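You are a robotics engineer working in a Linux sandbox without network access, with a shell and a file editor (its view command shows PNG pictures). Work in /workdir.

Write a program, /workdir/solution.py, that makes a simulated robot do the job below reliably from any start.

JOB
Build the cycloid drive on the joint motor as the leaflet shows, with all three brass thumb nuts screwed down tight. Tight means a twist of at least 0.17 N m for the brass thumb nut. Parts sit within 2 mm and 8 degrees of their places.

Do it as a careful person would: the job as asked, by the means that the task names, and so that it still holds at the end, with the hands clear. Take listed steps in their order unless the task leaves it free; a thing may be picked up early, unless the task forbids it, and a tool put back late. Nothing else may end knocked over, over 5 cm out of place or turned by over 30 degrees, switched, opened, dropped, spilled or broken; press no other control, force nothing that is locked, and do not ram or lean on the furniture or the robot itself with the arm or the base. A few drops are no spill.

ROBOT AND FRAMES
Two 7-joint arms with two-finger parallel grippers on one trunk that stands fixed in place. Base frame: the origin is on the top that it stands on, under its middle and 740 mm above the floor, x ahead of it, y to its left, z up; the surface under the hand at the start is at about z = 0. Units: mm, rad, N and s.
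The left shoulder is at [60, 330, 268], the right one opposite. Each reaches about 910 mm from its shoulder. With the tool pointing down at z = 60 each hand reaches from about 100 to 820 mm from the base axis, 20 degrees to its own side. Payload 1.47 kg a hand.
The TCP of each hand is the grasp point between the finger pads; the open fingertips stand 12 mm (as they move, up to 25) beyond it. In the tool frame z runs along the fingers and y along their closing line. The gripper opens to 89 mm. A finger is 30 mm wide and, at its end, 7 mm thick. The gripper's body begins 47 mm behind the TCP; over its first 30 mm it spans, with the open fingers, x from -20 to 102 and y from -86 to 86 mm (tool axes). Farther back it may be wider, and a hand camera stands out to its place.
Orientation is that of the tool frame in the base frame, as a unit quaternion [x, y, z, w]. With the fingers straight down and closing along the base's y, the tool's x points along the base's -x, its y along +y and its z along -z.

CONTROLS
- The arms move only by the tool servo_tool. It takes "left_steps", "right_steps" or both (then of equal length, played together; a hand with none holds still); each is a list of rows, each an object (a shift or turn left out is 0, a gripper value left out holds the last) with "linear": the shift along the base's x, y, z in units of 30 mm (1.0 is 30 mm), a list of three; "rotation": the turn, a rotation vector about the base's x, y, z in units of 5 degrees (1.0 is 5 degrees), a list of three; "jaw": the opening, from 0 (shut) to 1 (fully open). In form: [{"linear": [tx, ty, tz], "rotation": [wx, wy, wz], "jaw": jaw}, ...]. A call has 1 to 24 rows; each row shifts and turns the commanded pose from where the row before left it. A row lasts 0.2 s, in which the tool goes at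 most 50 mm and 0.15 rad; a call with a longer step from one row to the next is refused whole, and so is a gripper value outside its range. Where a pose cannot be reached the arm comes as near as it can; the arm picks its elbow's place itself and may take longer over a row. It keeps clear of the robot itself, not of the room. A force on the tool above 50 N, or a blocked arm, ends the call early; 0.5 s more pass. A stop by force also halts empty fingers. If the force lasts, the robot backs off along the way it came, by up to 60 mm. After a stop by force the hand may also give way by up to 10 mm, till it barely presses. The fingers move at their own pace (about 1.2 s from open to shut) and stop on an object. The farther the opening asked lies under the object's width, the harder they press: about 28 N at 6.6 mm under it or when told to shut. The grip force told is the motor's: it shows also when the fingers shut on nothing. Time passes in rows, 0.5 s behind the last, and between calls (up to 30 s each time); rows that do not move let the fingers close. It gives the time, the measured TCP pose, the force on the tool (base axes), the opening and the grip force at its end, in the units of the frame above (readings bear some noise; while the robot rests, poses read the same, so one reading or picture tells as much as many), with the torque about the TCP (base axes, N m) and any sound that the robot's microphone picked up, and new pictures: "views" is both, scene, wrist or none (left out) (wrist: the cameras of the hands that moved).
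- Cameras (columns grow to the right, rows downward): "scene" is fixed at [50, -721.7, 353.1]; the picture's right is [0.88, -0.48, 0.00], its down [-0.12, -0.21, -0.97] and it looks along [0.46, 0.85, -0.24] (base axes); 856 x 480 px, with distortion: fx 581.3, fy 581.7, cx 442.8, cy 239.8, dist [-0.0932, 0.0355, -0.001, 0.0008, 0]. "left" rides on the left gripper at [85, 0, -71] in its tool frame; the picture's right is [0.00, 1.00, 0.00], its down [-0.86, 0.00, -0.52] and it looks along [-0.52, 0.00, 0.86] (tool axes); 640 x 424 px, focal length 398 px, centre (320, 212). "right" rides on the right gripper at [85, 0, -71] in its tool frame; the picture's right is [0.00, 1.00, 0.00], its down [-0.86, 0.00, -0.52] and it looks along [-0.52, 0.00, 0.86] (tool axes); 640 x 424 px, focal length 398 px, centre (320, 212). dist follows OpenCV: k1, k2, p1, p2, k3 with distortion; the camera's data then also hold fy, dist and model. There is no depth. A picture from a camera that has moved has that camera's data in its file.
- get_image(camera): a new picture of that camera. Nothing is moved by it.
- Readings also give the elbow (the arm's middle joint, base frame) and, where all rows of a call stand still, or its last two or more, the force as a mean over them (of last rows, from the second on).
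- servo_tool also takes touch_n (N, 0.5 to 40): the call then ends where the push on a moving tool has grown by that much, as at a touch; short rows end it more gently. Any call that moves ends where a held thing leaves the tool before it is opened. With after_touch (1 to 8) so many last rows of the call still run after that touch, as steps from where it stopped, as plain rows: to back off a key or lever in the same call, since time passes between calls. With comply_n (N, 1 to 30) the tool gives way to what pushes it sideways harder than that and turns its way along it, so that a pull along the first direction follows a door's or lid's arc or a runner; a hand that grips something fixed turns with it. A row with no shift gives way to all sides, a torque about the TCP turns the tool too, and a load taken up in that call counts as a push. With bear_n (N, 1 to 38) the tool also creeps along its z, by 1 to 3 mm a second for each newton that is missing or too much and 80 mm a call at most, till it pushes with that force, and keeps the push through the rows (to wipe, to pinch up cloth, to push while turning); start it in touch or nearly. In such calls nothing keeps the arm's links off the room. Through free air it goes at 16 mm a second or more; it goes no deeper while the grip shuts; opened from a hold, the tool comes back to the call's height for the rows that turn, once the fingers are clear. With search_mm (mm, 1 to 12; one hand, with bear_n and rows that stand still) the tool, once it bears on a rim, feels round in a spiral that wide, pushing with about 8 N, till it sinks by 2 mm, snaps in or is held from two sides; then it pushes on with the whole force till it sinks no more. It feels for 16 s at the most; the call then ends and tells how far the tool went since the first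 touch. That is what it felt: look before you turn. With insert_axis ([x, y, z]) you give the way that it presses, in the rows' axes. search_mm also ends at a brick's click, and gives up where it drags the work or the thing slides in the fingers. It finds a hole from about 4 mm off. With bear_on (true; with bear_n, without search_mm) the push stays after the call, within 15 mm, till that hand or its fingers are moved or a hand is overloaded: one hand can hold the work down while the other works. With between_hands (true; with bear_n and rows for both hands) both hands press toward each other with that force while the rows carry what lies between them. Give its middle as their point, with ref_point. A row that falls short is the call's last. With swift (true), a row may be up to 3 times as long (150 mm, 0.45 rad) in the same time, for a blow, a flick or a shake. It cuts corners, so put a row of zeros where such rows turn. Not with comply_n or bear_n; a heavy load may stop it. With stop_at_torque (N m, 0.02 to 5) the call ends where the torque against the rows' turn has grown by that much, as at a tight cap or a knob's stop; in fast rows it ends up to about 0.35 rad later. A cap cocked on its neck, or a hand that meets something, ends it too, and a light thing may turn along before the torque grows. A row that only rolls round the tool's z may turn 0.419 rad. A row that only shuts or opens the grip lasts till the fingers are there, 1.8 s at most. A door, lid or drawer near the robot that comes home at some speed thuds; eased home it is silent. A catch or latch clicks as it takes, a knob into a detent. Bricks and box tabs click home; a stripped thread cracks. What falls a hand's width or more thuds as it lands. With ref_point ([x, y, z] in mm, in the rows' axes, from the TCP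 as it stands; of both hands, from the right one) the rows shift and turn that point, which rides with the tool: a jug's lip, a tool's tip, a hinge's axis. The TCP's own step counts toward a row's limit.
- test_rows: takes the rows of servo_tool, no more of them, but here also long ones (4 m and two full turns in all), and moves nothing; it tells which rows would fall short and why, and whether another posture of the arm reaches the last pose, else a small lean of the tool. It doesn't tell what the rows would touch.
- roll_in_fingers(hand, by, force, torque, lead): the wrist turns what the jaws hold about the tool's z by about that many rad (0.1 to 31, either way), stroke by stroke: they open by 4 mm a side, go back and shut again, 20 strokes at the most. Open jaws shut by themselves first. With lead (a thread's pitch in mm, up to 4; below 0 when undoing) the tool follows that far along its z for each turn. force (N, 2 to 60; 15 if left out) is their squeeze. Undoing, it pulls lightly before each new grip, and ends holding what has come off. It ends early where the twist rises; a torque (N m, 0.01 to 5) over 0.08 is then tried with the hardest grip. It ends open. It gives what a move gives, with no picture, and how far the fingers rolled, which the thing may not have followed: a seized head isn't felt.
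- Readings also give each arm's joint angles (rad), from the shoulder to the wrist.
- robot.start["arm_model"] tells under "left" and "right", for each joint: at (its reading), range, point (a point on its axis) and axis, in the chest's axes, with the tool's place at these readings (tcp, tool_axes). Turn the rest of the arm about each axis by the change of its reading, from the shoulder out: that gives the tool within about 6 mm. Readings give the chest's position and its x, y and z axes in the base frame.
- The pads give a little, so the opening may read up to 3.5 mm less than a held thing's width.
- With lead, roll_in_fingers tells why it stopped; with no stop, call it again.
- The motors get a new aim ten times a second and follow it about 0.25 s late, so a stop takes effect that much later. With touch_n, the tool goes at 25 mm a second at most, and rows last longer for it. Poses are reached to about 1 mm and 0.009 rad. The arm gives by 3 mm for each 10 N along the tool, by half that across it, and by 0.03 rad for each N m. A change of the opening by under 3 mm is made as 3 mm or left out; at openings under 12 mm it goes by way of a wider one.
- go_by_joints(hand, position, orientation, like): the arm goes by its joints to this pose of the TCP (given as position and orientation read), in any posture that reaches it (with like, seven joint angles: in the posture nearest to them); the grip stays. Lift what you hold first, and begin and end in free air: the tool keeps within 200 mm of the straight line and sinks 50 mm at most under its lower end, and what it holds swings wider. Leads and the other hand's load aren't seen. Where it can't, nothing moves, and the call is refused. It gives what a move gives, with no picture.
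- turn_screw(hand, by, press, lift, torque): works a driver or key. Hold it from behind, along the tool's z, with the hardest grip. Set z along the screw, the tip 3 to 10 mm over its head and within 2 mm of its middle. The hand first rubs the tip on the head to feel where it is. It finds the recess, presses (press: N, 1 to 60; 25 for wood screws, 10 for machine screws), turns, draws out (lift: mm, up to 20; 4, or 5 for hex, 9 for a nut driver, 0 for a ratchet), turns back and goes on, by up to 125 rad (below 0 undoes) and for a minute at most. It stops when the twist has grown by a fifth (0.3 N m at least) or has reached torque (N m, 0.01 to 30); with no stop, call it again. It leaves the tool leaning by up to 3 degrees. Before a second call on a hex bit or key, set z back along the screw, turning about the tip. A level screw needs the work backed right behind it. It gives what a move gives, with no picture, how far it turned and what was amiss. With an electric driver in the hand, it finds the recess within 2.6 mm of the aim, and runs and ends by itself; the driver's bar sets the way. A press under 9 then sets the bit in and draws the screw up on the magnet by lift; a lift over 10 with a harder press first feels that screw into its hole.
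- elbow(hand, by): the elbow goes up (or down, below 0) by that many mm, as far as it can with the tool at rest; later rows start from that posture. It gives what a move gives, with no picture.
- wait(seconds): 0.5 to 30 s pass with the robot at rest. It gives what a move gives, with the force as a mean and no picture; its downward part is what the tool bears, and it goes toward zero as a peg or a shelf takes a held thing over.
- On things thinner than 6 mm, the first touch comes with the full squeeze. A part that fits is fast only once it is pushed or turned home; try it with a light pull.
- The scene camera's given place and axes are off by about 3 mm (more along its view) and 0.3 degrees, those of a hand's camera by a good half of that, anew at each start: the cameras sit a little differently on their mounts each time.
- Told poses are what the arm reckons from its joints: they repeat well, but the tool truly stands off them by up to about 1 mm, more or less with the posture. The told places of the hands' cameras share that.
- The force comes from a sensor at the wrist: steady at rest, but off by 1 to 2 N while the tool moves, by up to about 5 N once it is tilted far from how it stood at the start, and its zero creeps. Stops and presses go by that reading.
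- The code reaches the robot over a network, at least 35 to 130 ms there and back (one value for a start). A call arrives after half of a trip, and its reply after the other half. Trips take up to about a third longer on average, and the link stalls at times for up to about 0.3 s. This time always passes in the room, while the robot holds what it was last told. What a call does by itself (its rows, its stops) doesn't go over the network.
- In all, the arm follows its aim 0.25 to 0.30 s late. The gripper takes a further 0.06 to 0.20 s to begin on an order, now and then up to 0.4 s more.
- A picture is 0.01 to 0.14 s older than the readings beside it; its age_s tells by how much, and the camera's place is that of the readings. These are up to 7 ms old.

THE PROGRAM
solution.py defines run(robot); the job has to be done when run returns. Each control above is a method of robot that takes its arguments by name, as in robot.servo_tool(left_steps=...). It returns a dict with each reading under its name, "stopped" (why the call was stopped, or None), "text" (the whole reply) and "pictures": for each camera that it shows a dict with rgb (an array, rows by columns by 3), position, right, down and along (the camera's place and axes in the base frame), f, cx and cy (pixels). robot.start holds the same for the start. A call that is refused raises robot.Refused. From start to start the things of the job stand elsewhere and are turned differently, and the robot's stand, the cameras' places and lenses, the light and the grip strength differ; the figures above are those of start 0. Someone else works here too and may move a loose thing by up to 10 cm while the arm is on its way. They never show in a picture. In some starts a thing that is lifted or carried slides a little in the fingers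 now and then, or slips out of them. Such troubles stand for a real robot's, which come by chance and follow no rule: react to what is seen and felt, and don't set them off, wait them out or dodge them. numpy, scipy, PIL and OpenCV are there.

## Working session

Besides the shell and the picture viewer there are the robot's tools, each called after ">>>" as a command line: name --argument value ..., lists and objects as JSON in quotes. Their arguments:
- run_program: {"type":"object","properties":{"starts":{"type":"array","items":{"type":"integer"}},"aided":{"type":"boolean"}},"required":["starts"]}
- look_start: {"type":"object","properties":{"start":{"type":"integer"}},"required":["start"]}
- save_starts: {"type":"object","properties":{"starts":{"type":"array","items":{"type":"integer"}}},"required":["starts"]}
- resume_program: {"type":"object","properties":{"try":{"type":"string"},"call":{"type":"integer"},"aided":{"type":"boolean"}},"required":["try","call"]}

Start 0 reads:
t: 0.0
left_position: [462.1, 354.9, 373.3]
left_orientation: [0.001, 1.0, 0.0, 0.0]
left_force: [0.0, 0.0, 0.0]
left_torque: [0.0, 0.0, 0.0]
left_gripper_width: 88.7
left_finger_force: 0.0
left_joint angles: [-1.312, -0.508, 0.934, 1.861, 0.401, 1.597, 2.709]
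left_elbow: [71.0, 208.0, 539.0]
right_position: [462.8, -1.0, 369.3]
right_orientation: [0.0, 1.0, 0.0, 0.0]
right_force: [0.0, 0.0, 0.0]
right_torque: [0.0, 0.0, 0.0]
right_gripper_width: 88.7
right_finger_force: 0.0
right_joint angles: [0.518, 0.166, 0.19, 1.436, -0.031, 1.543, -2.435]
right_elbow: [140.9, -271.9, 547.9]
chest position: [0.0, 0.1, 268.1]
chest axes: [[1.0, -0.0004, 0.0], [0.0004, 1.0, 0.0], [0.0, 0.0, 1.0]]
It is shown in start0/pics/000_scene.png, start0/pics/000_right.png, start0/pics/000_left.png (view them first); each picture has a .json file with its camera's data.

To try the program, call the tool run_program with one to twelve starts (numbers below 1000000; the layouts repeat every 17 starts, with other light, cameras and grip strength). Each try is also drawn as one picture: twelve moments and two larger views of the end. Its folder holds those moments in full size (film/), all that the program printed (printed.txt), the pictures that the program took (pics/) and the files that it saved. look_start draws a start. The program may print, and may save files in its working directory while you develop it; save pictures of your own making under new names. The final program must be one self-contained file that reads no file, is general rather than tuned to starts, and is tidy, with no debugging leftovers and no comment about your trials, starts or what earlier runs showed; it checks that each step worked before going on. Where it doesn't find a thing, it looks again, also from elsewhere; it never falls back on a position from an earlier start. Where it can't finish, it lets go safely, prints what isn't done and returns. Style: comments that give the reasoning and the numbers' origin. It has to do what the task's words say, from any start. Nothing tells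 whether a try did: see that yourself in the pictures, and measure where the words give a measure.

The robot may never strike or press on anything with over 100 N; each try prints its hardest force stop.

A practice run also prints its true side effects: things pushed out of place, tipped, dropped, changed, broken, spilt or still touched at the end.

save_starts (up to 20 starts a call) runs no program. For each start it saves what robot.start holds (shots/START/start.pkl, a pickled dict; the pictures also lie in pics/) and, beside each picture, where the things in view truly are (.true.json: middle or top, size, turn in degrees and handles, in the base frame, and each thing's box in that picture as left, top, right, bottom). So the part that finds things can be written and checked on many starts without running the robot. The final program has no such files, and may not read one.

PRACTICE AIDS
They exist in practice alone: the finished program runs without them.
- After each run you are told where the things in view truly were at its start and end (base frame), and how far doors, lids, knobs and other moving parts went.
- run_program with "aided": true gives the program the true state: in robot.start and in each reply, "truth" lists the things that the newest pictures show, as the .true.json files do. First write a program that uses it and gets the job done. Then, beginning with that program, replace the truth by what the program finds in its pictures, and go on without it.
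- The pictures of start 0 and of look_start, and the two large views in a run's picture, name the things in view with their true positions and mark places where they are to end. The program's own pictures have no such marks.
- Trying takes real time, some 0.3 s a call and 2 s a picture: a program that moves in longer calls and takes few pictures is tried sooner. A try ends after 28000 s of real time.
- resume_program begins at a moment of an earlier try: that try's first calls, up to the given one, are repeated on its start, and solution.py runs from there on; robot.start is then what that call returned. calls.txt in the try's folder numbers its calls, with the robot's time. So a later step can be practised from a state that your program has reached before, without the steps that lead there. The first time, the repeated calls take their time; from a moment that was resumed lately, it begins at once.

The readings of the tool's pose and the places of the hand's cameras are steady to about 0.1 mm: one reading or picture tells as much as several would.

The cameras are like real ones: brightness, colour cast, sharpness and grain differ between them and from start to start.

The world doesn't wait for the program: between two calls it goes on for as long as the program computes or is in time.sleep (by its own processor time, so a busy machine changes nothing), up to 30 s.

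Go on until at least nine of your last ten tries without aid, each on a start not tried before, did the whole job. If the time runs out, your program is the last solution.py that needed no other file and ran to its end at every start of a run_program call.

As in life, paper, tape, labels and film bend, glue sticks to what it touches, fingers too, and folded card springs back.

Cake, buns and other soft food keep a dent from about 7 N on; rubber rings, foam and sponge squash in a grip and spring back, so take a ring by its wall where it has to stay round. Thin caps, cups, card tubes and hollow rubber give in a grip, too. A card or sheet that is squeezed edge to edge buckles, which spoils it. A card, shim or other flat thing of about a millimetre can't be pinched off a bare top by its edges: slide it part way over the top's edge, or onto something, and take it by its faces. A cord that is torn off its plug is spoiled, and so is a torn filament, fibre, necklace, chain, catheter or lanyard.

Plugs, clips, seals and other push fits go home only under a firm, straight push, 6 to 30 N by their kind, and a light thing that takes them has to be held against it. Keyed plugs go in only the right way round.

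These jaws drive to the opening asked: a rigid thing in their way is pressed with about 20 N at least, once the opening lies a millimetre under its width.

```bash
cd /workdir; ls -laR . | head -50; cat start0/pics/*.json; nproc; python3 -c "import cv2, numpy, scipy; print(cv2.__version__, numpy.__version__, scipy.__version__)"
```

```text
.:
total 16
drwxr-xr-x  4 agent agent 4096 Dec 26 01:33 .
drwxr-xr-x 22 root  root  4096 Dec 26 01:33 ..
drwxr-xr-x  2 agent agent 4096 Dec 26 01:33 pics
drwxr-xr-x  3 agent agent 4096 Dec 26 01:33 start0

./pics:
total 8
drwxr-xr-x 2 agent agent 4096 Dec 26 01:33 .
drwxr-xr-x 4 agent agent 4096 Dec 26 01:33 ..

./start0:
total 12
drwxr-xr-x 3 agent agent 4096 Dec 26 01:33 .
drwxr-xr-x 4 agent agent 4096 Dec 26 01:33 ..
drwxr-xr-x 2 agent agent 4096 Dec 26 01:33 pics

./start0/pics:
total 1204
drwxr-xr-x 2 agent agent   4096 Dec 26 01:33 .
drwxr-xr-x 3 agent agent   4096 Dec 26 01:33 ..
-rw-r--r-- 1 agent agent    191 Jan  1  1970 000_left.json
-rw-r--r-- 1 agent agent 289166 Jan  1  1970 000_left.png
-rw-r--r-- 1 agent agent    188 Jan  1  1970 000_right.json
-rw-r--r-- 1 agent agent 318371 Jan  1  1970 000_right.png
-rw-r--r-- 1 agent agent    266 Jan  1  1970 000_scene.json
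-rw-r--r-- 1 agent agent 598483 Jan  1  1970 000_scene.png
{"position": [376.3, 355.8, 444.1], "right": [0.0002, 1.0, 0.0014], "down": [0.8564, -0.0009, 0.5164], "along": [0.5164, 0.0012, -0.8564], "f": 397.7, "cx": 320.0, "cy": 212.0, "age_s": 0.03}{"position": [377.4, -1.1, 439.2], "right": [0.0, 1.0, 0.0009], "down": [0.8567, -0.0005, 0.5159], "along": [0.5159, 0.0007, -0.8567], "f": 397.7, "cx": 320.0, "cy": 212.0, "age_s": 0.044}{"position": [50.0, -721.7, 353.1], "right": [0.8787, -0.4773, 0.0], "down": [-0.116, -0.2135, -0.97], "along": [0.463, 0.8524, -0.243], "f": 581.3, "cx": 442.8, "cy": 239.8, "fy": 581.7, "dist": [-0.0932, 0.0355, -0.001, 0.0008, 0], "model": "radial", "age_s": 0.1}2
4.12.0 2.3.5 1.16.1
```

View /workdir/start0/pics/000_scene.png

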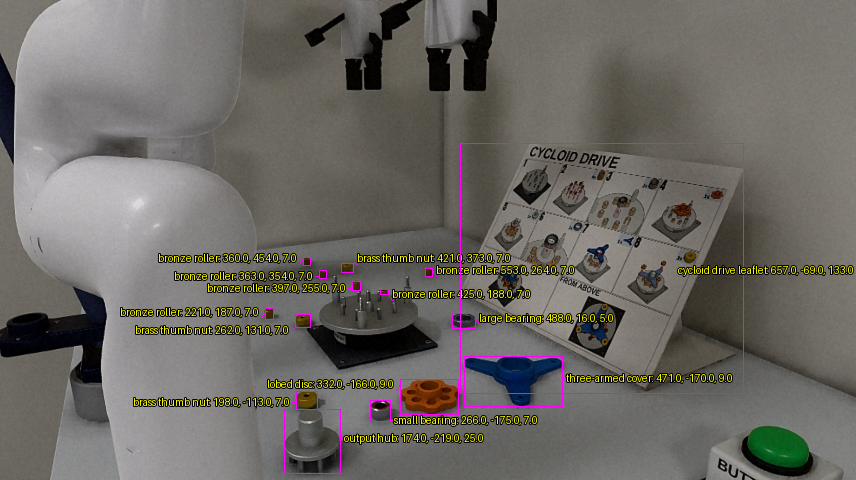

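View /workdir/start0/pics/000_right.png

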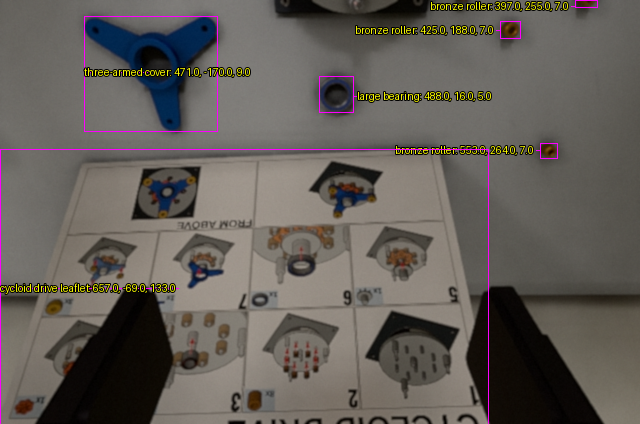

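View /workdir/start0/pics/000_left.png

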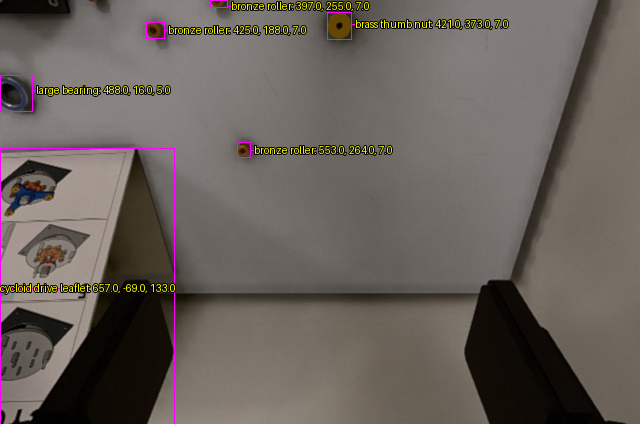

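>>> save_starts --starts '[0,1,2,3,4,5,6,7,8,9,10,11,12,13,14,15,16]'

```text
shots/0: start.pkl, pics/000_scene.true.json, pics/000_right.true.json, pics/000_left.true.json
shots/1: start.pkl, pics/000_scene.true.json, pics/000_right.true.json, pics/000_left.true.json
shots/2: start.pkl, pics/000_scene.true.json, pics/000_right.true.json, pics/000_left.true.json
shots/3: start.pkl, pics/000_scene.true.json, pics/000_right.true.json, pics/000_left.true.json
shots/4: start.pkl, pics/000_scene.true.json, pics/000_right.true.json, pics/000_left.true.json
shots/5: start.pkl, pics/000_scene.true.json, pics/000_right.true.json, pics/000_left.true.json
shots/6: start.pkl, pics/000_scene.true.json, pics/000_right.true.json, pics/000_left.true.json
shots/7: start.pkl, pics/000_scene.true.json, pics/000_right.true.json, pics/000_left.true.json
shots/8: start.pkl, pics/000_scene.true.json, pics/000_right.true.json, pics/000_left.true.json
shots/9: start.pkl, pics/000_scene.true.json, pics/000_right.true.json, pics/000_left.true.json
shots/10: start.pkl, pics/000_scene.true.json, pics/000_right.true.json, pics/000_left.true.json
shots/11: start.pkl, pics/000_scene.true.json, pics/000_right.true.json, pics/000_left.true.json
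shots/12: start.pkl, pics/000_scene.true.json, pics/000_right.true.json, pics/000_left.true.json
shots/13: start.pkl, pics/000_scene.true.json, pics/000_right.true.json, pics/000_left.true.json
shots/14: start.pkl, pics/000_scene.true.json, pics/000_right.true.json, pics/000_left.true.json
shots/15: start.pkl, pics/000_scene.true.json, pics/000_right.true.json, pics/000_left.true.json
shots/16: start.pkl, pics/000_scene.true.json, pics/000_right.true.json, pics/000_left.true.json
```

```bash
cd /workdir; ls shots/0 shots/0/pics; cat shots/0/pics/*.true.json; python3 -c "
import pickle,pprint
d=pickle.load(open('shots/0/start.pkl','rb'))
for k,v in d.items():
    if k=='pictures':
        for kk,vv in v.items(): print(kk,{a:(b if a!='rgb' else b.shape) for a,b in vv.items()})
    else: print(k, repr(v))
"
```

```text
shots/0:
pics
start.pkl

shots/0/pics:
000_left.json
000_left.png
000_left.true.json
000_right.json
000_right.png
000_right.true.json
000_scene.json
000_scene.png
000_scene.true.json
{"time_s": 0.0, "things": [{"name": "bronze roller", "centre": [397.0, 255.0, 7.0], "size": [14.0, 14.0, 14.0], "yaw": -110.0, "tilt": 0, "foot_top_z": [0.0, 14.0], "box": [210, 0, 227, 7]}, {"name": "bronze roller", "centre": [221.0, 187.0, 7.0], "size": [14.0, 14.0, 14.0], "yaw": 35.0, "tilt": 0, "foot_top_z": [0.0, 14.0]}, {"name": "bronze roller", "centre": [553.0, 264.0, 7.0], "size": [14.0, 14.0, 14.0], "yaw": 132.0, "tilt": 0, "foot_top_z": [0.0, 14.0], "box": [237, 142, 250, 157]}, {"name": "bronze roller", "centre": [360.0, 454.0, 7.0], "size": [14.0, 14.0, 14.0], "yaw": 80.0, "tilt": 0, "foot_top_z": [0.0, 14.0]}, {"name": "bronze roller", "centre": [363.0, 354.0, 7.0], "size": [14.0, 14.0, 14.0], "yaw": -90.0, "tilt": 0, "foot_top_z": [0.0, 14.0]}, {"name": "bronze roller",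 "centre": [425.0, 188.0, 7.0], "size": [14.0, 14.0, 14.0], "yaw": -5.0, "tilt": 0, "foot_top_z": [0.0, 14.0], "box": [146, 22, 164, 38]}, {"name": "small bearing", "centre": [266.0, -175.0, 7.0], "size": [22.0, 22.0, 14.0], "yaw": 74.0, "tilt": 0, "foot_top_z": [0.0, 14.0]}, {"name": "large bearing", "centre": [488.0, 16.0, 5.0], "size": [37.0, 37.0, 10.0], "yaw": -72.0, "tilt": 0, "foot_top_z": [0.0, 10.0], "box": [0, 75, 32, 111]}, {"name": "lobed disc", "centre": [332.0, -166.0, 9.0], "size": [68.0, 70.0, 18.0], "yaw": -86.0, "tilt": 0, "foot_top_z": [0.0, 18.0]}, {"name": "output hub", "centre": [174.0, -219.0, 25.0], "size": [54.0, 54.0, 50.0], "yaw": 143.0, "tilt": 0, "foot_top_z": [0.0, 50.0]}, {"name": "three-armed cover", "centre": [471.0, -170.0, 9.0], "size": [131.0, 116.0, 18.0], "yaw": -89.0, "tilt": 0, "foot_top_z": [0.0, 18.0]}, {"name": "brass thumb nut", "centre": [198.0, -113.0, 7.0], "size": [24.0, 24.0, 13.0], "yaw": 128.0, "tilt": 0, "foot_top_z": [0.0, 13.0]}, {"name": "brass thumb nut", "centre": [421.0, 373.0, 7.0], "size": [24.0, 24.0, 13.0], "yaw": -65.0, "tilt": 0, "foot_top_z": [0.0, 13.0], "box": [327, 12, 351, 39]}, {"name": "brass thumb nut", "centre": [262.0, 131.0, 7.0], "size": [24.0, 24.0, 13.0], "yaw": -130.0, "tilt": 0, "foot_top_z": [0.0, 13.0]}, {"name": "cycloid drive leaflet", "centre": [657.0, -69.0, 133.0], "size": [420.0, 193.0, 265.0], "yaw": -88.0, "tilt": 0, "foot_top_z": [0.0, 265.0], "box": [0, 148, 174, 424]}]}{"time_s": 0.0, "things": [{"name": "bronze roller", "centre": [397.0, 255.0, 7.0], "size": [14.0, 14.0, 14.0], "yaw": -110.0, "tilt": 0, "foot_top_z": [0.0, 14.0], "box": [575, 0, 597, 7]}, {"name": "bronze roller", "centre": [221.0, 187.0, 7.0], "size": [14.0, 14.0, 14.0], "yaw": 35.0, "tilt": 0, "foot_top_z": [0.0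, 14.0]}, {"name": "bronze roller", "centre": [553.0, 264.0, 7.0], "size": [14.0, 14.0, 14.0], "yaw": 132.0, "tilt": 0, "foot_top_z": [0.0, 14.0], "box": [540, 143, 557, 158]}, {"name": "bronze roller", "centre": [360.0, 454.0, 7.0], "size": [14.0, 14.0, 14.0], "yaw": 80.0, "tilt": 0, "foot_top_z": [0.0, 14.0]}, {"name": "bronze roller", "centre": [363.0, 354.0, 7.0], "size": [14.0, 14.0, 14.0], "yaw": -90.0, "tilt": 0, "foot_top_z": [0.0, 14.0]}, {"name": "bronze roller", "centre": [425.0, 188.0, 7.0], "size": [14.0, 14.0, 14.0], "yaw": -5.0, "tilt": 0, "foot_top_z": [0.0, 14.0], "box": [500, 21, 520, 38]}, {"name": "small bearing", "centre": [266.0, -175.0, 7.0], "size": [22.0, 22.0, 14.0], "yaw": 74.0, "tilt": 0, "foot_top_z": [0.0, 14.0]}, {"name": "large bearing", "centre": [488.0, 16.0, 5.0], "size": [37.0, 37.0, 10.0], "yaw": -72.0, "tilt": 0, "foot_top_z": [0.0, 10.0], "box": [319, 76, 353, 112]}, {"name": "lobed disc", "centre": [332.0, -166.0, 9.0], "size": [68.0, 70.0, 18.0], "yaw": -86.0, "tilt": 0, "foot_top_z": [0.0, 18.0]}, {"name": "output hub", "centre": [174.0, -219.0, 25.0], "size": [54.0, 54.0, 50.0], "yaw": 143.0, "tilt": 0, "foot_top_z": [0.0, 50.0]}, {"name": "three-armed cover", "centre": [471.0, -170.0, 9.0], "size": [131.0, 116.0, 18.0], "yaw": -89.0, "tilt": 0, "foot_top_z": [0.0, 18.0], "box": [84, 16, 217, 131]}, {"name": "brass thumb nut", "centre": [198.0, -113.0, 7.0], "size": [24.0, 24.0, 13.0], "yaw": 128.0, "tilt": 0, "foot_top_z": [0.0, 13.0]}, {"name": "brass thumb nut", "centre": [421.0, 373.0, 7.0], "size": [24.0, 24.0, 13.0], "yaw": -65.0, "tilt": 0, "foot_top_z": [0.0, 13.0]}, {"name": "brass thumb nut", "centre": [262.0, 131.0, 7.0], "size": [24.0, 24.0, 13.0], "yaw": -130.0, "tilt": 0, "foot_top_z": [0.0, 13.0]}, {"name": "cycloid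 drive leaflet", "centre": [657.0, -69.0, 133.0], "size": [420.0, 193.0, 265.0], "yaw": -88.0, "tilt": 0, "foot_top_z": [0.0, 265.0], "box": [0, 149, 488, 424]}]}{"time_s": 0.0, "things": [{"name": "bronze roller", "centre": [397.0, 255.0, 7.0], "size": [14.0, 14.0, 14.0], "yaw": -110.0, "tilt": 0, "foot_top_z": [0.0, 14.0], "box": [352, 281, 360, 290]}, {"name": "bronze roller", "centre": [221.0, 187.0, 7.0], "size": [14.0, 14.0, 14.0], "yaw": 35.0, "tilt": 0, "foot_top_z": [0.0, 14.0], "box": [265, 308, 273, 319]}, {"name": "bronze roller", "centre": [553.0, 264.0, 7.0], "size": [14.0, 14.0, 14.0], "yaw": 132.0, "tilt": 0, "foot_top_z": [0.0, 14.0], "box": [425, 268, 432, 276]}, {"name": "bronze roller", "centre": [360.0, 454.0, 7.0], "size": [14.0, 14.0, 14.0], "yaw": 80.0, "tilt": 0, "foot_top_z": [0.0, 14.0], "box": [303, 257, 310, 265]}, {"name": "bronze roller", "centre": [363.0, 354.0, 7.0], "size": [14.0, 14.0, 14.0], "yaw": -90.0, "tilt": 0, "foot_top_z": [0.0, 14.0], "box": [319, 270, 326, 278]}, {"name": "bronze roller", "centre": [425.0, 188.0, 7.0], "size": [14.0, 14.0, 14.0], "yaw": -5.0, "tilt": 0, "foot_top_z": [0.0, 14.0], "box": [380, 289, 388, 294]}, {"name": "small bearing", "centre": [266.0, -175.0, 7.0], "size": [22.0, 22.0, 14.0], "yaw": 74.0, "tilt": 0, "foot_top_z": [0.0, 14.0], "box": [370, 400, 390, 421]}, {"name": "large bearing", "centre": [488.0, 16.0, 5.0], "size": [37.0, 37.0, 10.0], "yaw": -72.0, "tilt": 0, "foot_top_z": [0.0, 10.0], "box": [452, 313, 475, 328]}, {"name": "lobed disc", "centre": [332.0, -166.0, 9.0], "size": [68.0, 70.0, 18.0], "yaw": -86.0, "tilt": 0, "foot_top_z": [0.0, 18.0], "box": [400, 379, 458, 414]}, {"name": "output hub", "centre": [174.0, -219.0, 25.0], "size": [54.0, 54.0, 50.0], "yaw": 143.0, "tilt": 0, "foot_top_z":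 [0.0, 50.0], "box": [284, 409, 340, 473]}, {"name": "three-armed cover", "centre": [471.0, -170.0, 9.0], "size": [131.0, 116.0, 18.0], "yaw": -89.0, "tilt": 0, "foot_top_z": [0.0, 18.0], "box": [464, 356, 562, 406]}, {"name": "brass thumb nut", "centre": [198.0, -113.0, 7.0], "size": [24.0, 24.0, 13.0], "yaw": 128.0, "tilt": 0, "foot_top_z": [0.0, 13.0], "box": [296, 391, 317, 409]}, {"name": "brass thumb nut", "centre": [421.0, 373.0, 7.0], "size": [24.0, 24.0, 13.0], "yaw": -65.0, "tilt": 0, "foot_top_z": [0.0, 13.0], "box": [341, 263, 353, 272]}, {"name": "brass thumb nut", "centre": [262.0, 131.0, 7.0], "size": [24.0, 24.0, 13.0], "yaw": -130.0, "tilt": 0, "foot_top_z": [0.0, 13.0], "box": [295, 314, 310, 327]}, {"name": "cycloid drive leaflet", "centre": [657.0, -69.0, 133.0], "size": [420.0, 193.0, 265.0], "yaw": -88.0, "tilt": 0, "foot_top_z": [0.0, 265.0], "box": [460, 143, 743, 393]}]}stopped None
text 't: 0.0\nleft_position: [462.1, 354.9, 373.3]\nleft_orientation: [0.001, 1.0, 0.0, 0.0]\nleft_force: [0.0, 0.0, 0.0]\nleft_torque: [0.0, 0.0, 0.0]\nleft_gripper_width: 88.7\nleft_finger_force: 0.0\nleft_joint angles: [-1.312, -0.508, 0.934, 1.861, 0.401, 1.597, 2.709]\nleft_elbow: [71.0, 208.0, 539.0]\nright_position: [462.8, -1.0, 369.3]\nright_orientation: [0.0, 1.0, 0.0, 0.0]\nright_force: [0.0, 0.0, 0.0]\nright_torque: [0.0, 0.0, 0.0]\nright_gripper_width: 88.7\nright_finger_force: 0.0\nright_joint angles: [0.518, 0.166, 0.19, 1.436, -0.031, 1.543, -2.435]\nright_elbow: [140.9, -271.9, 547.9]\nchest position: [0.0, 0.1, 268.1]\nchest axes: [[1.0, -0.0004, 0.0], [0.0004, 1.0, 0.0], [0.0, 0.0, 1.0]]'
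t 0.0
left_position [462.1, 354.9, 373.3]
left_orientation [0.001, 1.0, 0.0, 0.0]
left_force [0.0, 0.0, 0.0]
left_torque [0.0, 0.0, 0.0]
left_gripper_width 88.7
left_finger_force 0.0
left_joint angles [-1.312, -0.508, 0.934, 1.861, 0.401, 1.597, 2.709]
left_elbow [71.0, 208.0, 539.0]
right_position [462.8, -1.0, 369.3]
right_orientation [0.0, 1.0, 0.0, 0.0]
right_force [0.0, 0.0, 0.0]
right_torque [0.0, 0.0, 0.0]
right_gripper_width 88.7
right_finger_force 0.0
right_joint angles [0.518, 0.166, 0.19, 1.436, -0.031, 1.543, -2.435]
right_elbow [140.9, -271.9, 547.9]
chest position [0.0, 0.1, 268.1]
chest axes [[1.0, -0.0004, 0.0], [0.0004, 1.0, 0.0], [0.0, 0.0, 1.0]]
scene {'position': array([  50. , -721.7,  353.1]), 'right': array([ 0.8787, -0.4773,  0.    ]), 'down': array([-0.116 , -0.2135, -0.97  ]), 'along': array([ 0.463 ,  0.8524, -0.243 ]), 'f': 581.3, 'cx': 442.8, 'cy': 239.8, 'fy': 581.7, 'dist': array([-0.0932,  0.0355, -0.001 ,  0.0008,  0.    ]), 'model': 'radial', 'age_s': 0.1, 'rgb': (480, 856, 3)}
right {'position': array([377.4,  -1.1, 439.2]), 'right': array([0.e+00, 1.e+00, 9.e-04]), 'down': array([ 8.567e-01, -5.000e-04,  5.159e-01]), 'along': array([ 5.159e-01,  7.000e-04, -8.567e-01]), 'f': 397.7, 'cx': 320.0, 'cy': 212.0, 'age_s': 0.044, 'rgb': (424, 640, 3)}
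left {'position': array([376.3, 355.8, 444.1]), 'right': array([2.0e-04, 1.0e+00, 1.4e-03]), 'down': array([ 0.8564, -0.0009,  0.5164]), 'along': array([ 0.5164,  0.0012, -0.8564]), 'f': 397.7, 'cx': 320.0, 'cy': 212.0, 'age_s': 0.03, 'rgb': (424, 640, 3)}
arm_model {'left': {'at': [-1.31214, -0.50737, 0.9334, 1.86052, 0.40073, 1.59785, 2.7084], 'range': [[-3.05433, 3.05433], [-2.02458, 2.05949], [-3.05433, 3.05433], [-0.05236, 3.15905], [-3.05433, 3.05433], [-1.65806, 3.10669], [-3.05433, 3.05433]], 'point': [[60.0, 330.0, 0.0], [60.0, 330.0, 0.0], [23.6, 192.4, 256.1], [71.4, 208.0, 271.3], [393.1, 323.2, 352.0], [393.1, 323.2, 352.0], [462.1, 355.1, 255.0]], 'axis': [[0.0, 0.0, -1.0], [-0.9667, 0.2557, 0.0], [0.1243, 0.4697, -0.8741], [-0.3956, 0.8313, 0.3905], [-0.9076, -0.419, -0.0274], [-0.4192, 0.9079, 0.0005], [-0.0001, -0.0006, 1.0]], 'slides': [False, False, False, False, False, False, False], 'tcp': [462.1, 355.2, 105.2], 'tool_axes': [[-1.0, 0.0005, -0.0001], [0.0005, 1.0, 0.0006], [0.0001, 0.0006, -1.0]]}, 'right': {'at': [0.51854, 0.16616, 0.18989, 1.43571, -0.03124, 1.5427, -2.43456], 'range': [[-3.05433, 3.05433], [-2.02458, 2.05949], [-3.05433, 3.05433], [-0.05236, 3.15905], [-3.05433, 3.05433], [-1.65806, 3.10669], [-3.05433, 3.05433]], 'point': [[60.0, -330.0, 0.0], [60.0, -330.0, 0.0], [102.1, -306.0, 289.0], [141.3, -272.2, 280.5], [404.9, -50.3, 348.2], [404.9, -50.3, 348.2], [462.7, -0.9, 251.2]], 'axis': [[0.0, 0.0, 1.0], [-0.4956, 0.8686, 0.0], [0.1437, 0.082, 0.9862], [-0.6484, 0.7607, 0.0312], [0.7602, 0.6491, -0.0282], [-0.6494, 0.7605, 0.0001], [-0.0001, 0.0, -1.0]], 'slides': [False, False, False, False, False, False, False], 'tcp': [462.7, -0.9, 101.4], 'tool_axes': [[-1.0, 0.0003, 0.0001], [0.0003, 1.0, 0.0], [-0.0001, 0.0, -1.0]]}}
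```

```bash
cd /workdir; python3 -c "
import json,pickle
for s in range(17):
    t=json.load(open(f'shots/{s}/pics/000_scene.true.json'))['things']
    d=pickle.load(open(f'shots/{s}/start.pkl','rb'))
    print(s, d['left_position'], d['right_position'], d['pictures']['scene']['position'], d['chest position'])
    for x in t: print('   ',x['name'],x['centre'],x['size'],x['yaw'],x['tilt'], {k:v for k,v in x.items() if k not in ('name','centre','size','yaw','tilt','box','foot_top_z')})
" > layouts.txt; head -90 layouts.txt; grep -v '^  ' layouts.txt
python3 -c "
from PIL import Image
for k in range(3):
    W=Image.new('RGB',(856*2,480*3))
    for i in range(6):
        s=k*6+i
        if s<17: W.paste(Image.open(f'shots/{s}/pics/000_scene.png'),(856*(i%2),480*(i//2)))
    W.save(f'pics/scenes{k}.png')
"
```

```text
0 [462.1, 354.9, 373.3] [462.8, -1.0, 369.3] [  50.  -721.7  353.1] [0.0, 0.1, 268.1]
    bronze roller [397.0, 255.0, 7.0] [14.0, 14.0, 14.0] -110.0 0 {}
    bronze roller [221.0, 187.0, 7.0] [14.0, 14.0, 14.0] 35.0 0 {}
    bronze roller [553.0, 264.0, 7.0] [14.0, 14.0, 14.0] 132.0 0 {}
    bronze roller [360.0, 454.0, 7.0] [14.0, 14.0, 14.0] 80.0 0 {}
    bronze roller [363.0, 354.0, 7.0] [14.0, 14.0, 14.0] -90.0 0 {}
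    bronze roller [425.0, 188.0, 7.0] [14.0, 14.0, 14.0] -5.0 0 {}
    small bearing [266.0, -175.0, 7.0] [22.0, 22.0, 14.0] 74.0 0 {}
    large bearing [488.0, 16.0, 5.0] [37.0, 37.0, 10.0] -72.0 0 {}
    lobed disc [332.0, -166.0, 9.0] [68.0, 70.0, 18.0] -86.0 0 {}
    output hub [174.0, -219.0, 25.0] [54.0, 54.0, 50.0] 143.0 0 {}
    three-armed cover [471.0, -170.0, 9.0] [131.0, 116.0, 18.0] -89.0 0 {}
    brass thumb nut [198.0, -113.0, 7.0] [24.0, 24.0, 13.0] 128.0 0 {}
    brass thumb nut [421.0, 373.0, 7.0] [24.0, 24.0, 13.0] -65.0 0 {}
    brass thumb nut [262.0, 131.0, 7.0] [24.0, 24.0, 13.0] -130.0 0 {}
    cycloid drive leaflet [657.0, -69.0, 133.0] [420.0, 193.0, 265.0] -88.0 0 {}
1 [333.7, 203.9, 358.9] [373.1, -120.8, 310.9] [ 185.6 -781.6  408.8] [0.0, -0.1, 268.2]
    bronze roller [448.0, 132.0, 7.0] [14.0, 14.0, 14.0] -132.0 0 {}
    bronze roller [381.0, 278.0, 7.0] [14.0, 14.0, 14.0] -77.0 0 {}
    bronze roller [196.0, 221.0, 7.0] [14.0, 14.0, 14.0] -14.0 0 {}
    bronze roller [323.0, 224.0, 7.0] [14.0, 14.0, 14.0] -44.0 0 {}
    bronze roller [523.0, 53.0, 7.0] [14.0, 14.0, 14.0] -118.0 0 {}
    bronze roller [491.0, -8.0, 7.0] [14.0, 14.0, 14.0] -136.0 0 {}
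    bronze roller [277.0, 272.0, 7.0] [14.0, 14.0, 14.0] 82.0 0 {}
    bronze roller [470.0, 45.0, 7.0] [14.0, 14.0, 14.0] 144.0 0 {}
    small bearing [141.0, 55.0, 7.0] [22.0, 22.0, 14.0] -31.0 0 {}
    large bearing [136.0, -182.0, 5.0] [37.0, 37.0, 10.0] 144.0 0 {}
    lobed disc [347.0, -124.0, 9.0] [68.0, 70.0, 18.0] -70.0 0 {}
    output hub [331.0, -236.0, 25.0] [54.0, 54.0, 50.0] 86.0 0 {}
    three-armed cover [474.0, -185.0, 9.0] [131.0, 116.0, 18.0] -94.0 0 {}
    brass thumb nut [277.0, 149.0, 7.0] [24.0, 24.0, 13.0] -88.0 0 {}
    brass thumb nut [315.0, 416.0, 7.0] [24.0, 24.0, 13.0] 179.0 0 {}
    brass thumb nut [208.0, 93.0, 7.0] [24.0, 24.0, 13.0] -30.0 0 {}
2 [308.1, 241.4, 385.1] [319.1, -31.4, 377.8] [  93.9 -646.2  728.5] [0.0, -0.1, 268.1]
    bronze roller [523.0, 314.0, 7.0] [14.0, 14.0, 14.0] -16.0 0 {}
    bronze roller [448.0, 249.0, 7.0] [14.0, 14.0, 14.0] 36.0 0 {}
    bronze roller [379.0, 285.0, 7.0] [14.0, 14.0, 14.0] -81.0 0 {}
    bronze roller [397.0, 169.0, 7.0] [14.0, 14.0, 14.0] 62.0 0 {}
    bronze roller [288.0, 376.0, 7.0] [14.0, 14.0, 14.0] 168.0 0 {}
    bronze roller [224.0, 348.0, 7.0] [14.0, 14.0, 14.0] -162.0 0 {}
    bronze roller [414.0, 384.0, 7.0] [14.0, 14.0, 14.0] 131.0 0 {}
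    bronze roller [487.0, 314.0, 7.0] [14.0, 14.0, 14.0] 155.0 0 {}
    small bearing [142.0, -224.0, 7.0] [22.0, 22.0, 14.0] 144.0 0 {}
    large bearing [297.0, -312.0, 5.0] [37.0, 37.0, 10.0] 156.0 0 {}
    lobed disc [480.0, 131.0, 9.0] [68.0, 70.0, 18.0] 68.0 0 {}
    output hub [174.0, -156.0, 25.0] [54.0, 54.0, 50.0] 163.0 0 {}
    three-armed cover [435.0, -174.0, 9.0] [131.0, 116.0, 18.0] -19.0 0 {}
    brass thumb nut [456.0, 47.0, 7.0] [24.0, 24.0, 13.0] -59.0 0 {}
    brass thumb nut [220.0, 114.0, 7.0] [24.0, 24.0, 13.0] 155.0 0 {}
    brass thumb nut [347.0, 469.0, 7.0] [24.0, 24.0, 13.0] -142.0 0 {}
3 [387.7, 253.3, 287.9] [384.5, -76.1, 381.4] [  90.3 -776.1  557.3] [0.1, -0.1, 268.0]
    bronze roller [545.0, 184.0, 7.0] [14.0, 14.0, 14.0] 163.0 0 {}
    bronze roller [160.0, 367.0, 7.0] [14.0, 14.0, 14.0] 73.0 0 {}
    bronze roller [482.0, 256.0, 7.0] [14.0, 14.0, 14.0] 147.0 0 {}
    bronze roller [436.0, 323.0, 7.0] [14.0, 14.0, 14.0] -34.0 0 {}
    bronze roller [434.0, 76.0, 7.0] [14.0, 14.0, 14.0] -107.0 0 {}
    bronze roller [332.0, 140.0, 7.0] [14.0, 14.0, 14.0] -89.0 0 {}
    bronze roller [332.0, 278.0, 7.0] [14.0, 14.0, 14.0] 176.0 0 {}
    bronze roller [203.0, 150.0, 7.0] [14.0, 14.0, 14.0] -6.0 0 {}
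    small bearing [462.0, -9.0, 7.0] [22.0, 22.0, 14.0] 89.0 0 {}
    large bearing [400.0, -331.0, 5.0] [37.0, 37.0, 10.0] -55.0 0 {}
    lobed disc [218.0, -94.0, 9.0] [68.0, 70.0, 18.0] 160.0 0 {}
    output hub [264.0, -262.0, 25.0] [54.0, 54.0, 50.0] 79.0 0 {}
    three-armed cover [478.0, -127.0, 9.0] [131.0, 116.0, 18.0] 100.0 0 {}
    brass thumb nut [507.0, -13.0, 7.0] [24.0, 24.0, 13.0] 147.0 0 {}
    brass thumb nut [410.0, 199.0, 7.0] [24.0, 24.0, 13.0] -161.0 0 {}
    brass thumb nut [174.0, 201.0, 7.0] [24.0, 24.0, 13.0] 103.0 0 {}
4 [351.7, 172.8, 351.5] [446.3, -123.2, 289.9] [  35.3  105.7 1053. ] [-0.0, 0.0, 267.9]
    bronze roller [492.0, -87.0, 7.0] [14.0, 14.0, 14.0] 83.0 0 {}
    bronze roller [459.0, 245.0, 7.0] [14.0, 14.0, 14.0] -134.0 0 {}
    bronze roller [530.0, 175.0, 7.0] [14.0, 14.0, 14.0] -61.0 0 {}
    bronze roller [524.0, 136.0, 7.0] [14.0, 14.0, 14.0] -28.0 0 {}
    bronze roller [243.0, 232.0, 7.0] [14.0, 14.0, 14.0] 103.0 0 {}
    bronze roller [222.0, 302.0, 7.0] [14.0, 14.0, 14.0] 145.0 0 {}
    bronze roller [633.0, 230.0, 7.0] [14.0, 14.0, 14.0] -46.0 0 {}
    bronze roller [290.0, 250.0, 7.0] [14.0, 14.0, 14.0] -132.0 0 {}
    small bearing [522.0, 34.0, 7.0] [22.0, 22.0, 14.0] -115.0 0 {}
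    large bearing [194.0, -211.0, 5.0] [37.0, 37.0, 10.0] -41.0 0 {}
    lobed disc [245.0, 146.0, 9.0] [68.0, 70.0, 18.0] 72.0 0 {}
    output hub [238.0, -103.0, 25.0] [54.0, 54.0, 50.0] -160.0 0 {}
    three-armed cover [401.0, -148.0, 9.0] [131.0, 116.0, 18.0] -87.0 0 {}
    brass thumb nut [371.0, 343.0, 7.0] [24.0, 24.0, 13.0] 103.0 0 {}
    brass thumb nut [449.0, 149.0, 7.0] [24.0, 24.0, 13.0] 71.0 0 {}
    brass thumb nut [421.0, 260.0, 7.0] [24.0, 24.0, 13.0] -174.0 0 {}
5 [318.0, 228.5, 384.3] [390.0, -39.2, 297.6] [  60.7 -787.8  553.2] [0.3, -0.1, 268.0]
    bronze roller [304.0, 99.0, 7.0] [14.0, 14.0, 14.0] -83.0 0 {}
    bronze roller [175.0, 121.0, 7.0] [14.0, 14.0, 14.0] -101.0 0 {}
    bronze roller [399.0, 130.0, 7.0] [14.0, 14.0, 14.0] -29.0 0 {}
    bronze roller [292.0, 356.0, 7.0] [14.0, 14.0, 14.0] -171.0 0 {}
    bronze roller [466.0, -145.0, 7.0] [14.0, 14.0, 14.0] 96.0 0 {}
0 [462.1, 354.9, 373.3] [462.8, -1.0, 369.3] [  50.  -721.7  353.1] [0.0, 0.1, 268.1]
1 [333.7, 203.9, 358.9] [373.1, -120.8, 310.9] [ 185.6 -781.6  408.8] [0.0, -0.1, 268.2]
2 [308.1, 241.4, 385.1] [319.1, -31.4, 377.8] [  93.9 -646.2  728.5] [0.0, -0.1, 268.1]
3 [387.7, 253.3, 287.9] [384.5, -76.1, 381.4] [  90.3 -776.1  557.3] [0.1, -0.1, 268.0]
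4 [351.7, 172.8, 351.5] [446.3, -123.2, 289.9] [  35.3  105.7 1053. ] [-0.0, 0.0, 267.9]
5 [318.0, 228.5, 384.3] [390.0, -39.2, 297.6] [  60.7 -787.8  553.2] [0.3, -0.1, 268.0]
6 [392.2, 245.6, 282.6] [381.7, -87.8, 365.9] [  11.2 -862.7  478.7] [0.1, 0.1, 268.0]
7 [370.3, 277.8, 330.2] [318.4, -35.6, 369.0] [  77.3 -722.   388.2] [-0.0, -0.1, 268.0]
8 [437.8, 265.5, 300.5] [361.0, -152.3, 383.1] [-3.0000e-01 -8.7000e+00  1.0369e+03] [0.0, 0.1, 268.1]
9 [384.4, 72.4, 368.5] [316.2, -231.0, 374.9] [ -13.2  105.  1004.1] [0.0, 0.1, 268.0]
10 [408.6, 493.4, 292.4] [388.1, 54.6, 318.9] [-430.2 -471.3  347.8] [-0.0, -0.1, 268.0]
11 [463.2, 428.9, 280.7] [386.4, -61.3, 339.7] [  25.  -777.3  532.7] [-0.0, -0.1, 268.1]
12 [443.4, 365.1, 329.6] [391.2, 19.9, 370.8] [ 132.2 -783.8  501.2] [-0.2, -0.1, 267.9]
13 [349.8, 302.6, 376.5] [384.4, -74.3, 362.9] [ 141.8 -834.3  411. ] [-0.1, 0.1, 267.9]
14 [366.7, 136.9, 368.1] [363.6, -145.1, 333.2] [-100.8  -13.6  786.1] [-0.1, 0.0, 268.0]
15 [337.5, 316.6, 358.3] [389.9, -35.5, 333.8] [ -81.5   77.4 1052.6] [0.1, 0.1, 268.0]
16 [425.0, 183.1, 281.5] [422.3, -189.2, 277.7] [  46.9 -796.7  530.8] [-0.0, -0.0, 268.0]
```

View /workdir/pics/scenes0.png

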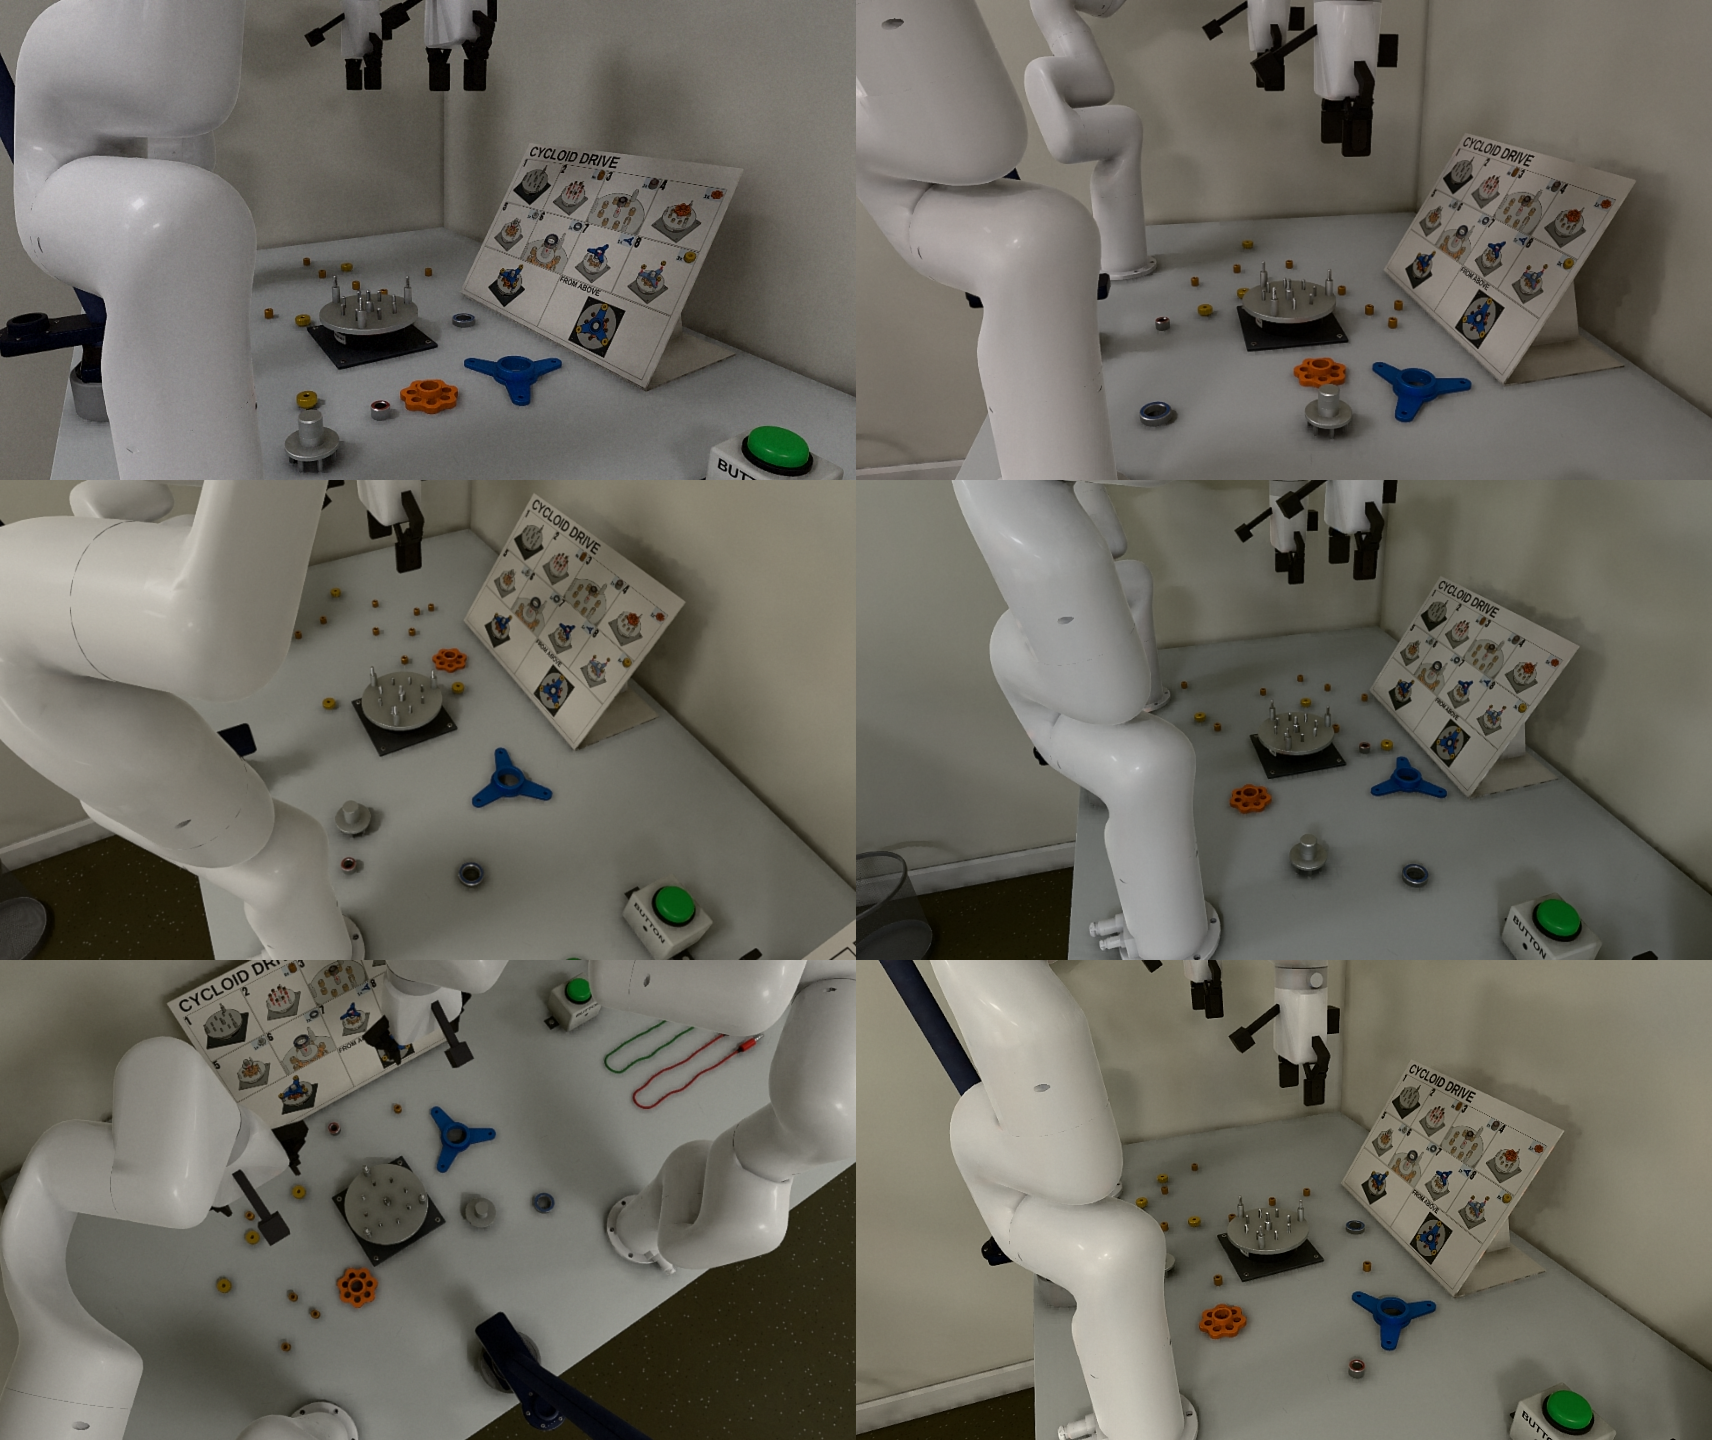

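```bash
cd /workdir; python3 -c "
import json,pickle,numpy as np,cv2
W=np.full((3*420,6*330,3),255,np.uint8)
allp={}
for s in range(17):
    T={}
    for c in ('scene','left','right'):
        for x in json.load(open(f'shots/{s}/pics/000_{c}.true.json'))['things']:
            T[(x['name'],tuple(x['centre']))]=x
    ox,oy=(s%6)*330,(s//6)*420
    cv2.rectangle(W,(ox,oy),(ox+329,oy+419),(0,0,0))
    cv2.putText(W,str(s),(ox+5,oy+20),0,.6,(0,0,0))
    P=lambda x,y:(int(ox+x*.4),int(oy+230-y*.4))
    cv2.circle(W,P(60,330),25,(0,0,0));cv2.circle(W,P(60,-330),25,(0,0,0))
    col={'bronze roller':(0,80,160),'small bearing':(0,0,255),'large bearing':(255,0,255),'lobed disc':(0,140,255),'output hub':(128,128,128),'three-armed cover':(255,0,0),'brass thumb nut':(0,200,200)}
    for x in T.values():
        allp.setdefault(x['name'],[]).append(x['centre']+[x['yaw']]+x['size'])
        if x['name'] in col: cv2.circle(W,P(*x['centre'][:2]),int(x['size'][0]*.2),col[x['name']],-1)
        else:
            b=cv2.boxPoints(((x['centre'][0],x['centre'][1]),tuple(x['size'][:2]),x['yaw']))
            cv2.polylines(W,[np.array([P(*p) for p in b])],True,(0,120,0))
    print(s,len(T),sum(1 for k in T if k[0]=='bronze roller'))
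cv2.imwrite('pics/layouts.png',W)
for k,v in allp.items(): print(k,np.min(v,0),np.max(v,0))
"
```

```text
0 15 6
1 16 8
2 16 8
3 16 8
4 16 8
5 16 8
6 15 6
7 16 7
8 16 8
9 16 8
10 14 6
11 16 8
12 16 7
13 16 8
14 16 8
15 16 8
16 16 8
bronze roller [ 125. -196.    7. -177.   14.   14.   14.] [633. 483.   7. 176.  14.  14.  14.]
small bearing [  86. -372.    7. -180.   22.   22.   14.] [522.  55.   7. 144.  22.  22.  14.]
large bearing [ 136. -345.    5. -134.   37.   37.   10.] [510.  50.   5. 169.  37.  37.  10.]
lobed disc [  83. -267.    9. -179.   68.   70.   18.] [501. 146.   9. 169.  68.  70.  18.]
output hub [ 123. -303.   25. -160.   54.   54.   50.] [508.  23.  25. 176.  54.  54.  50.]
three-armed cover [ 246. -329.    9. -175.  131.  116.   18.] [545. -39.   9. 159. 131. 116.  18.]
brass thumb nut [ 148. -136.    7. -174.   24.   24.   13.] [570. 469.   7. 179.  24.  24.  13.]
cycloid drive leaflet [609. -69. 133. -93. 420. 193. 265.] [668. 130. 133. -88. 420. 193. 265.]
```

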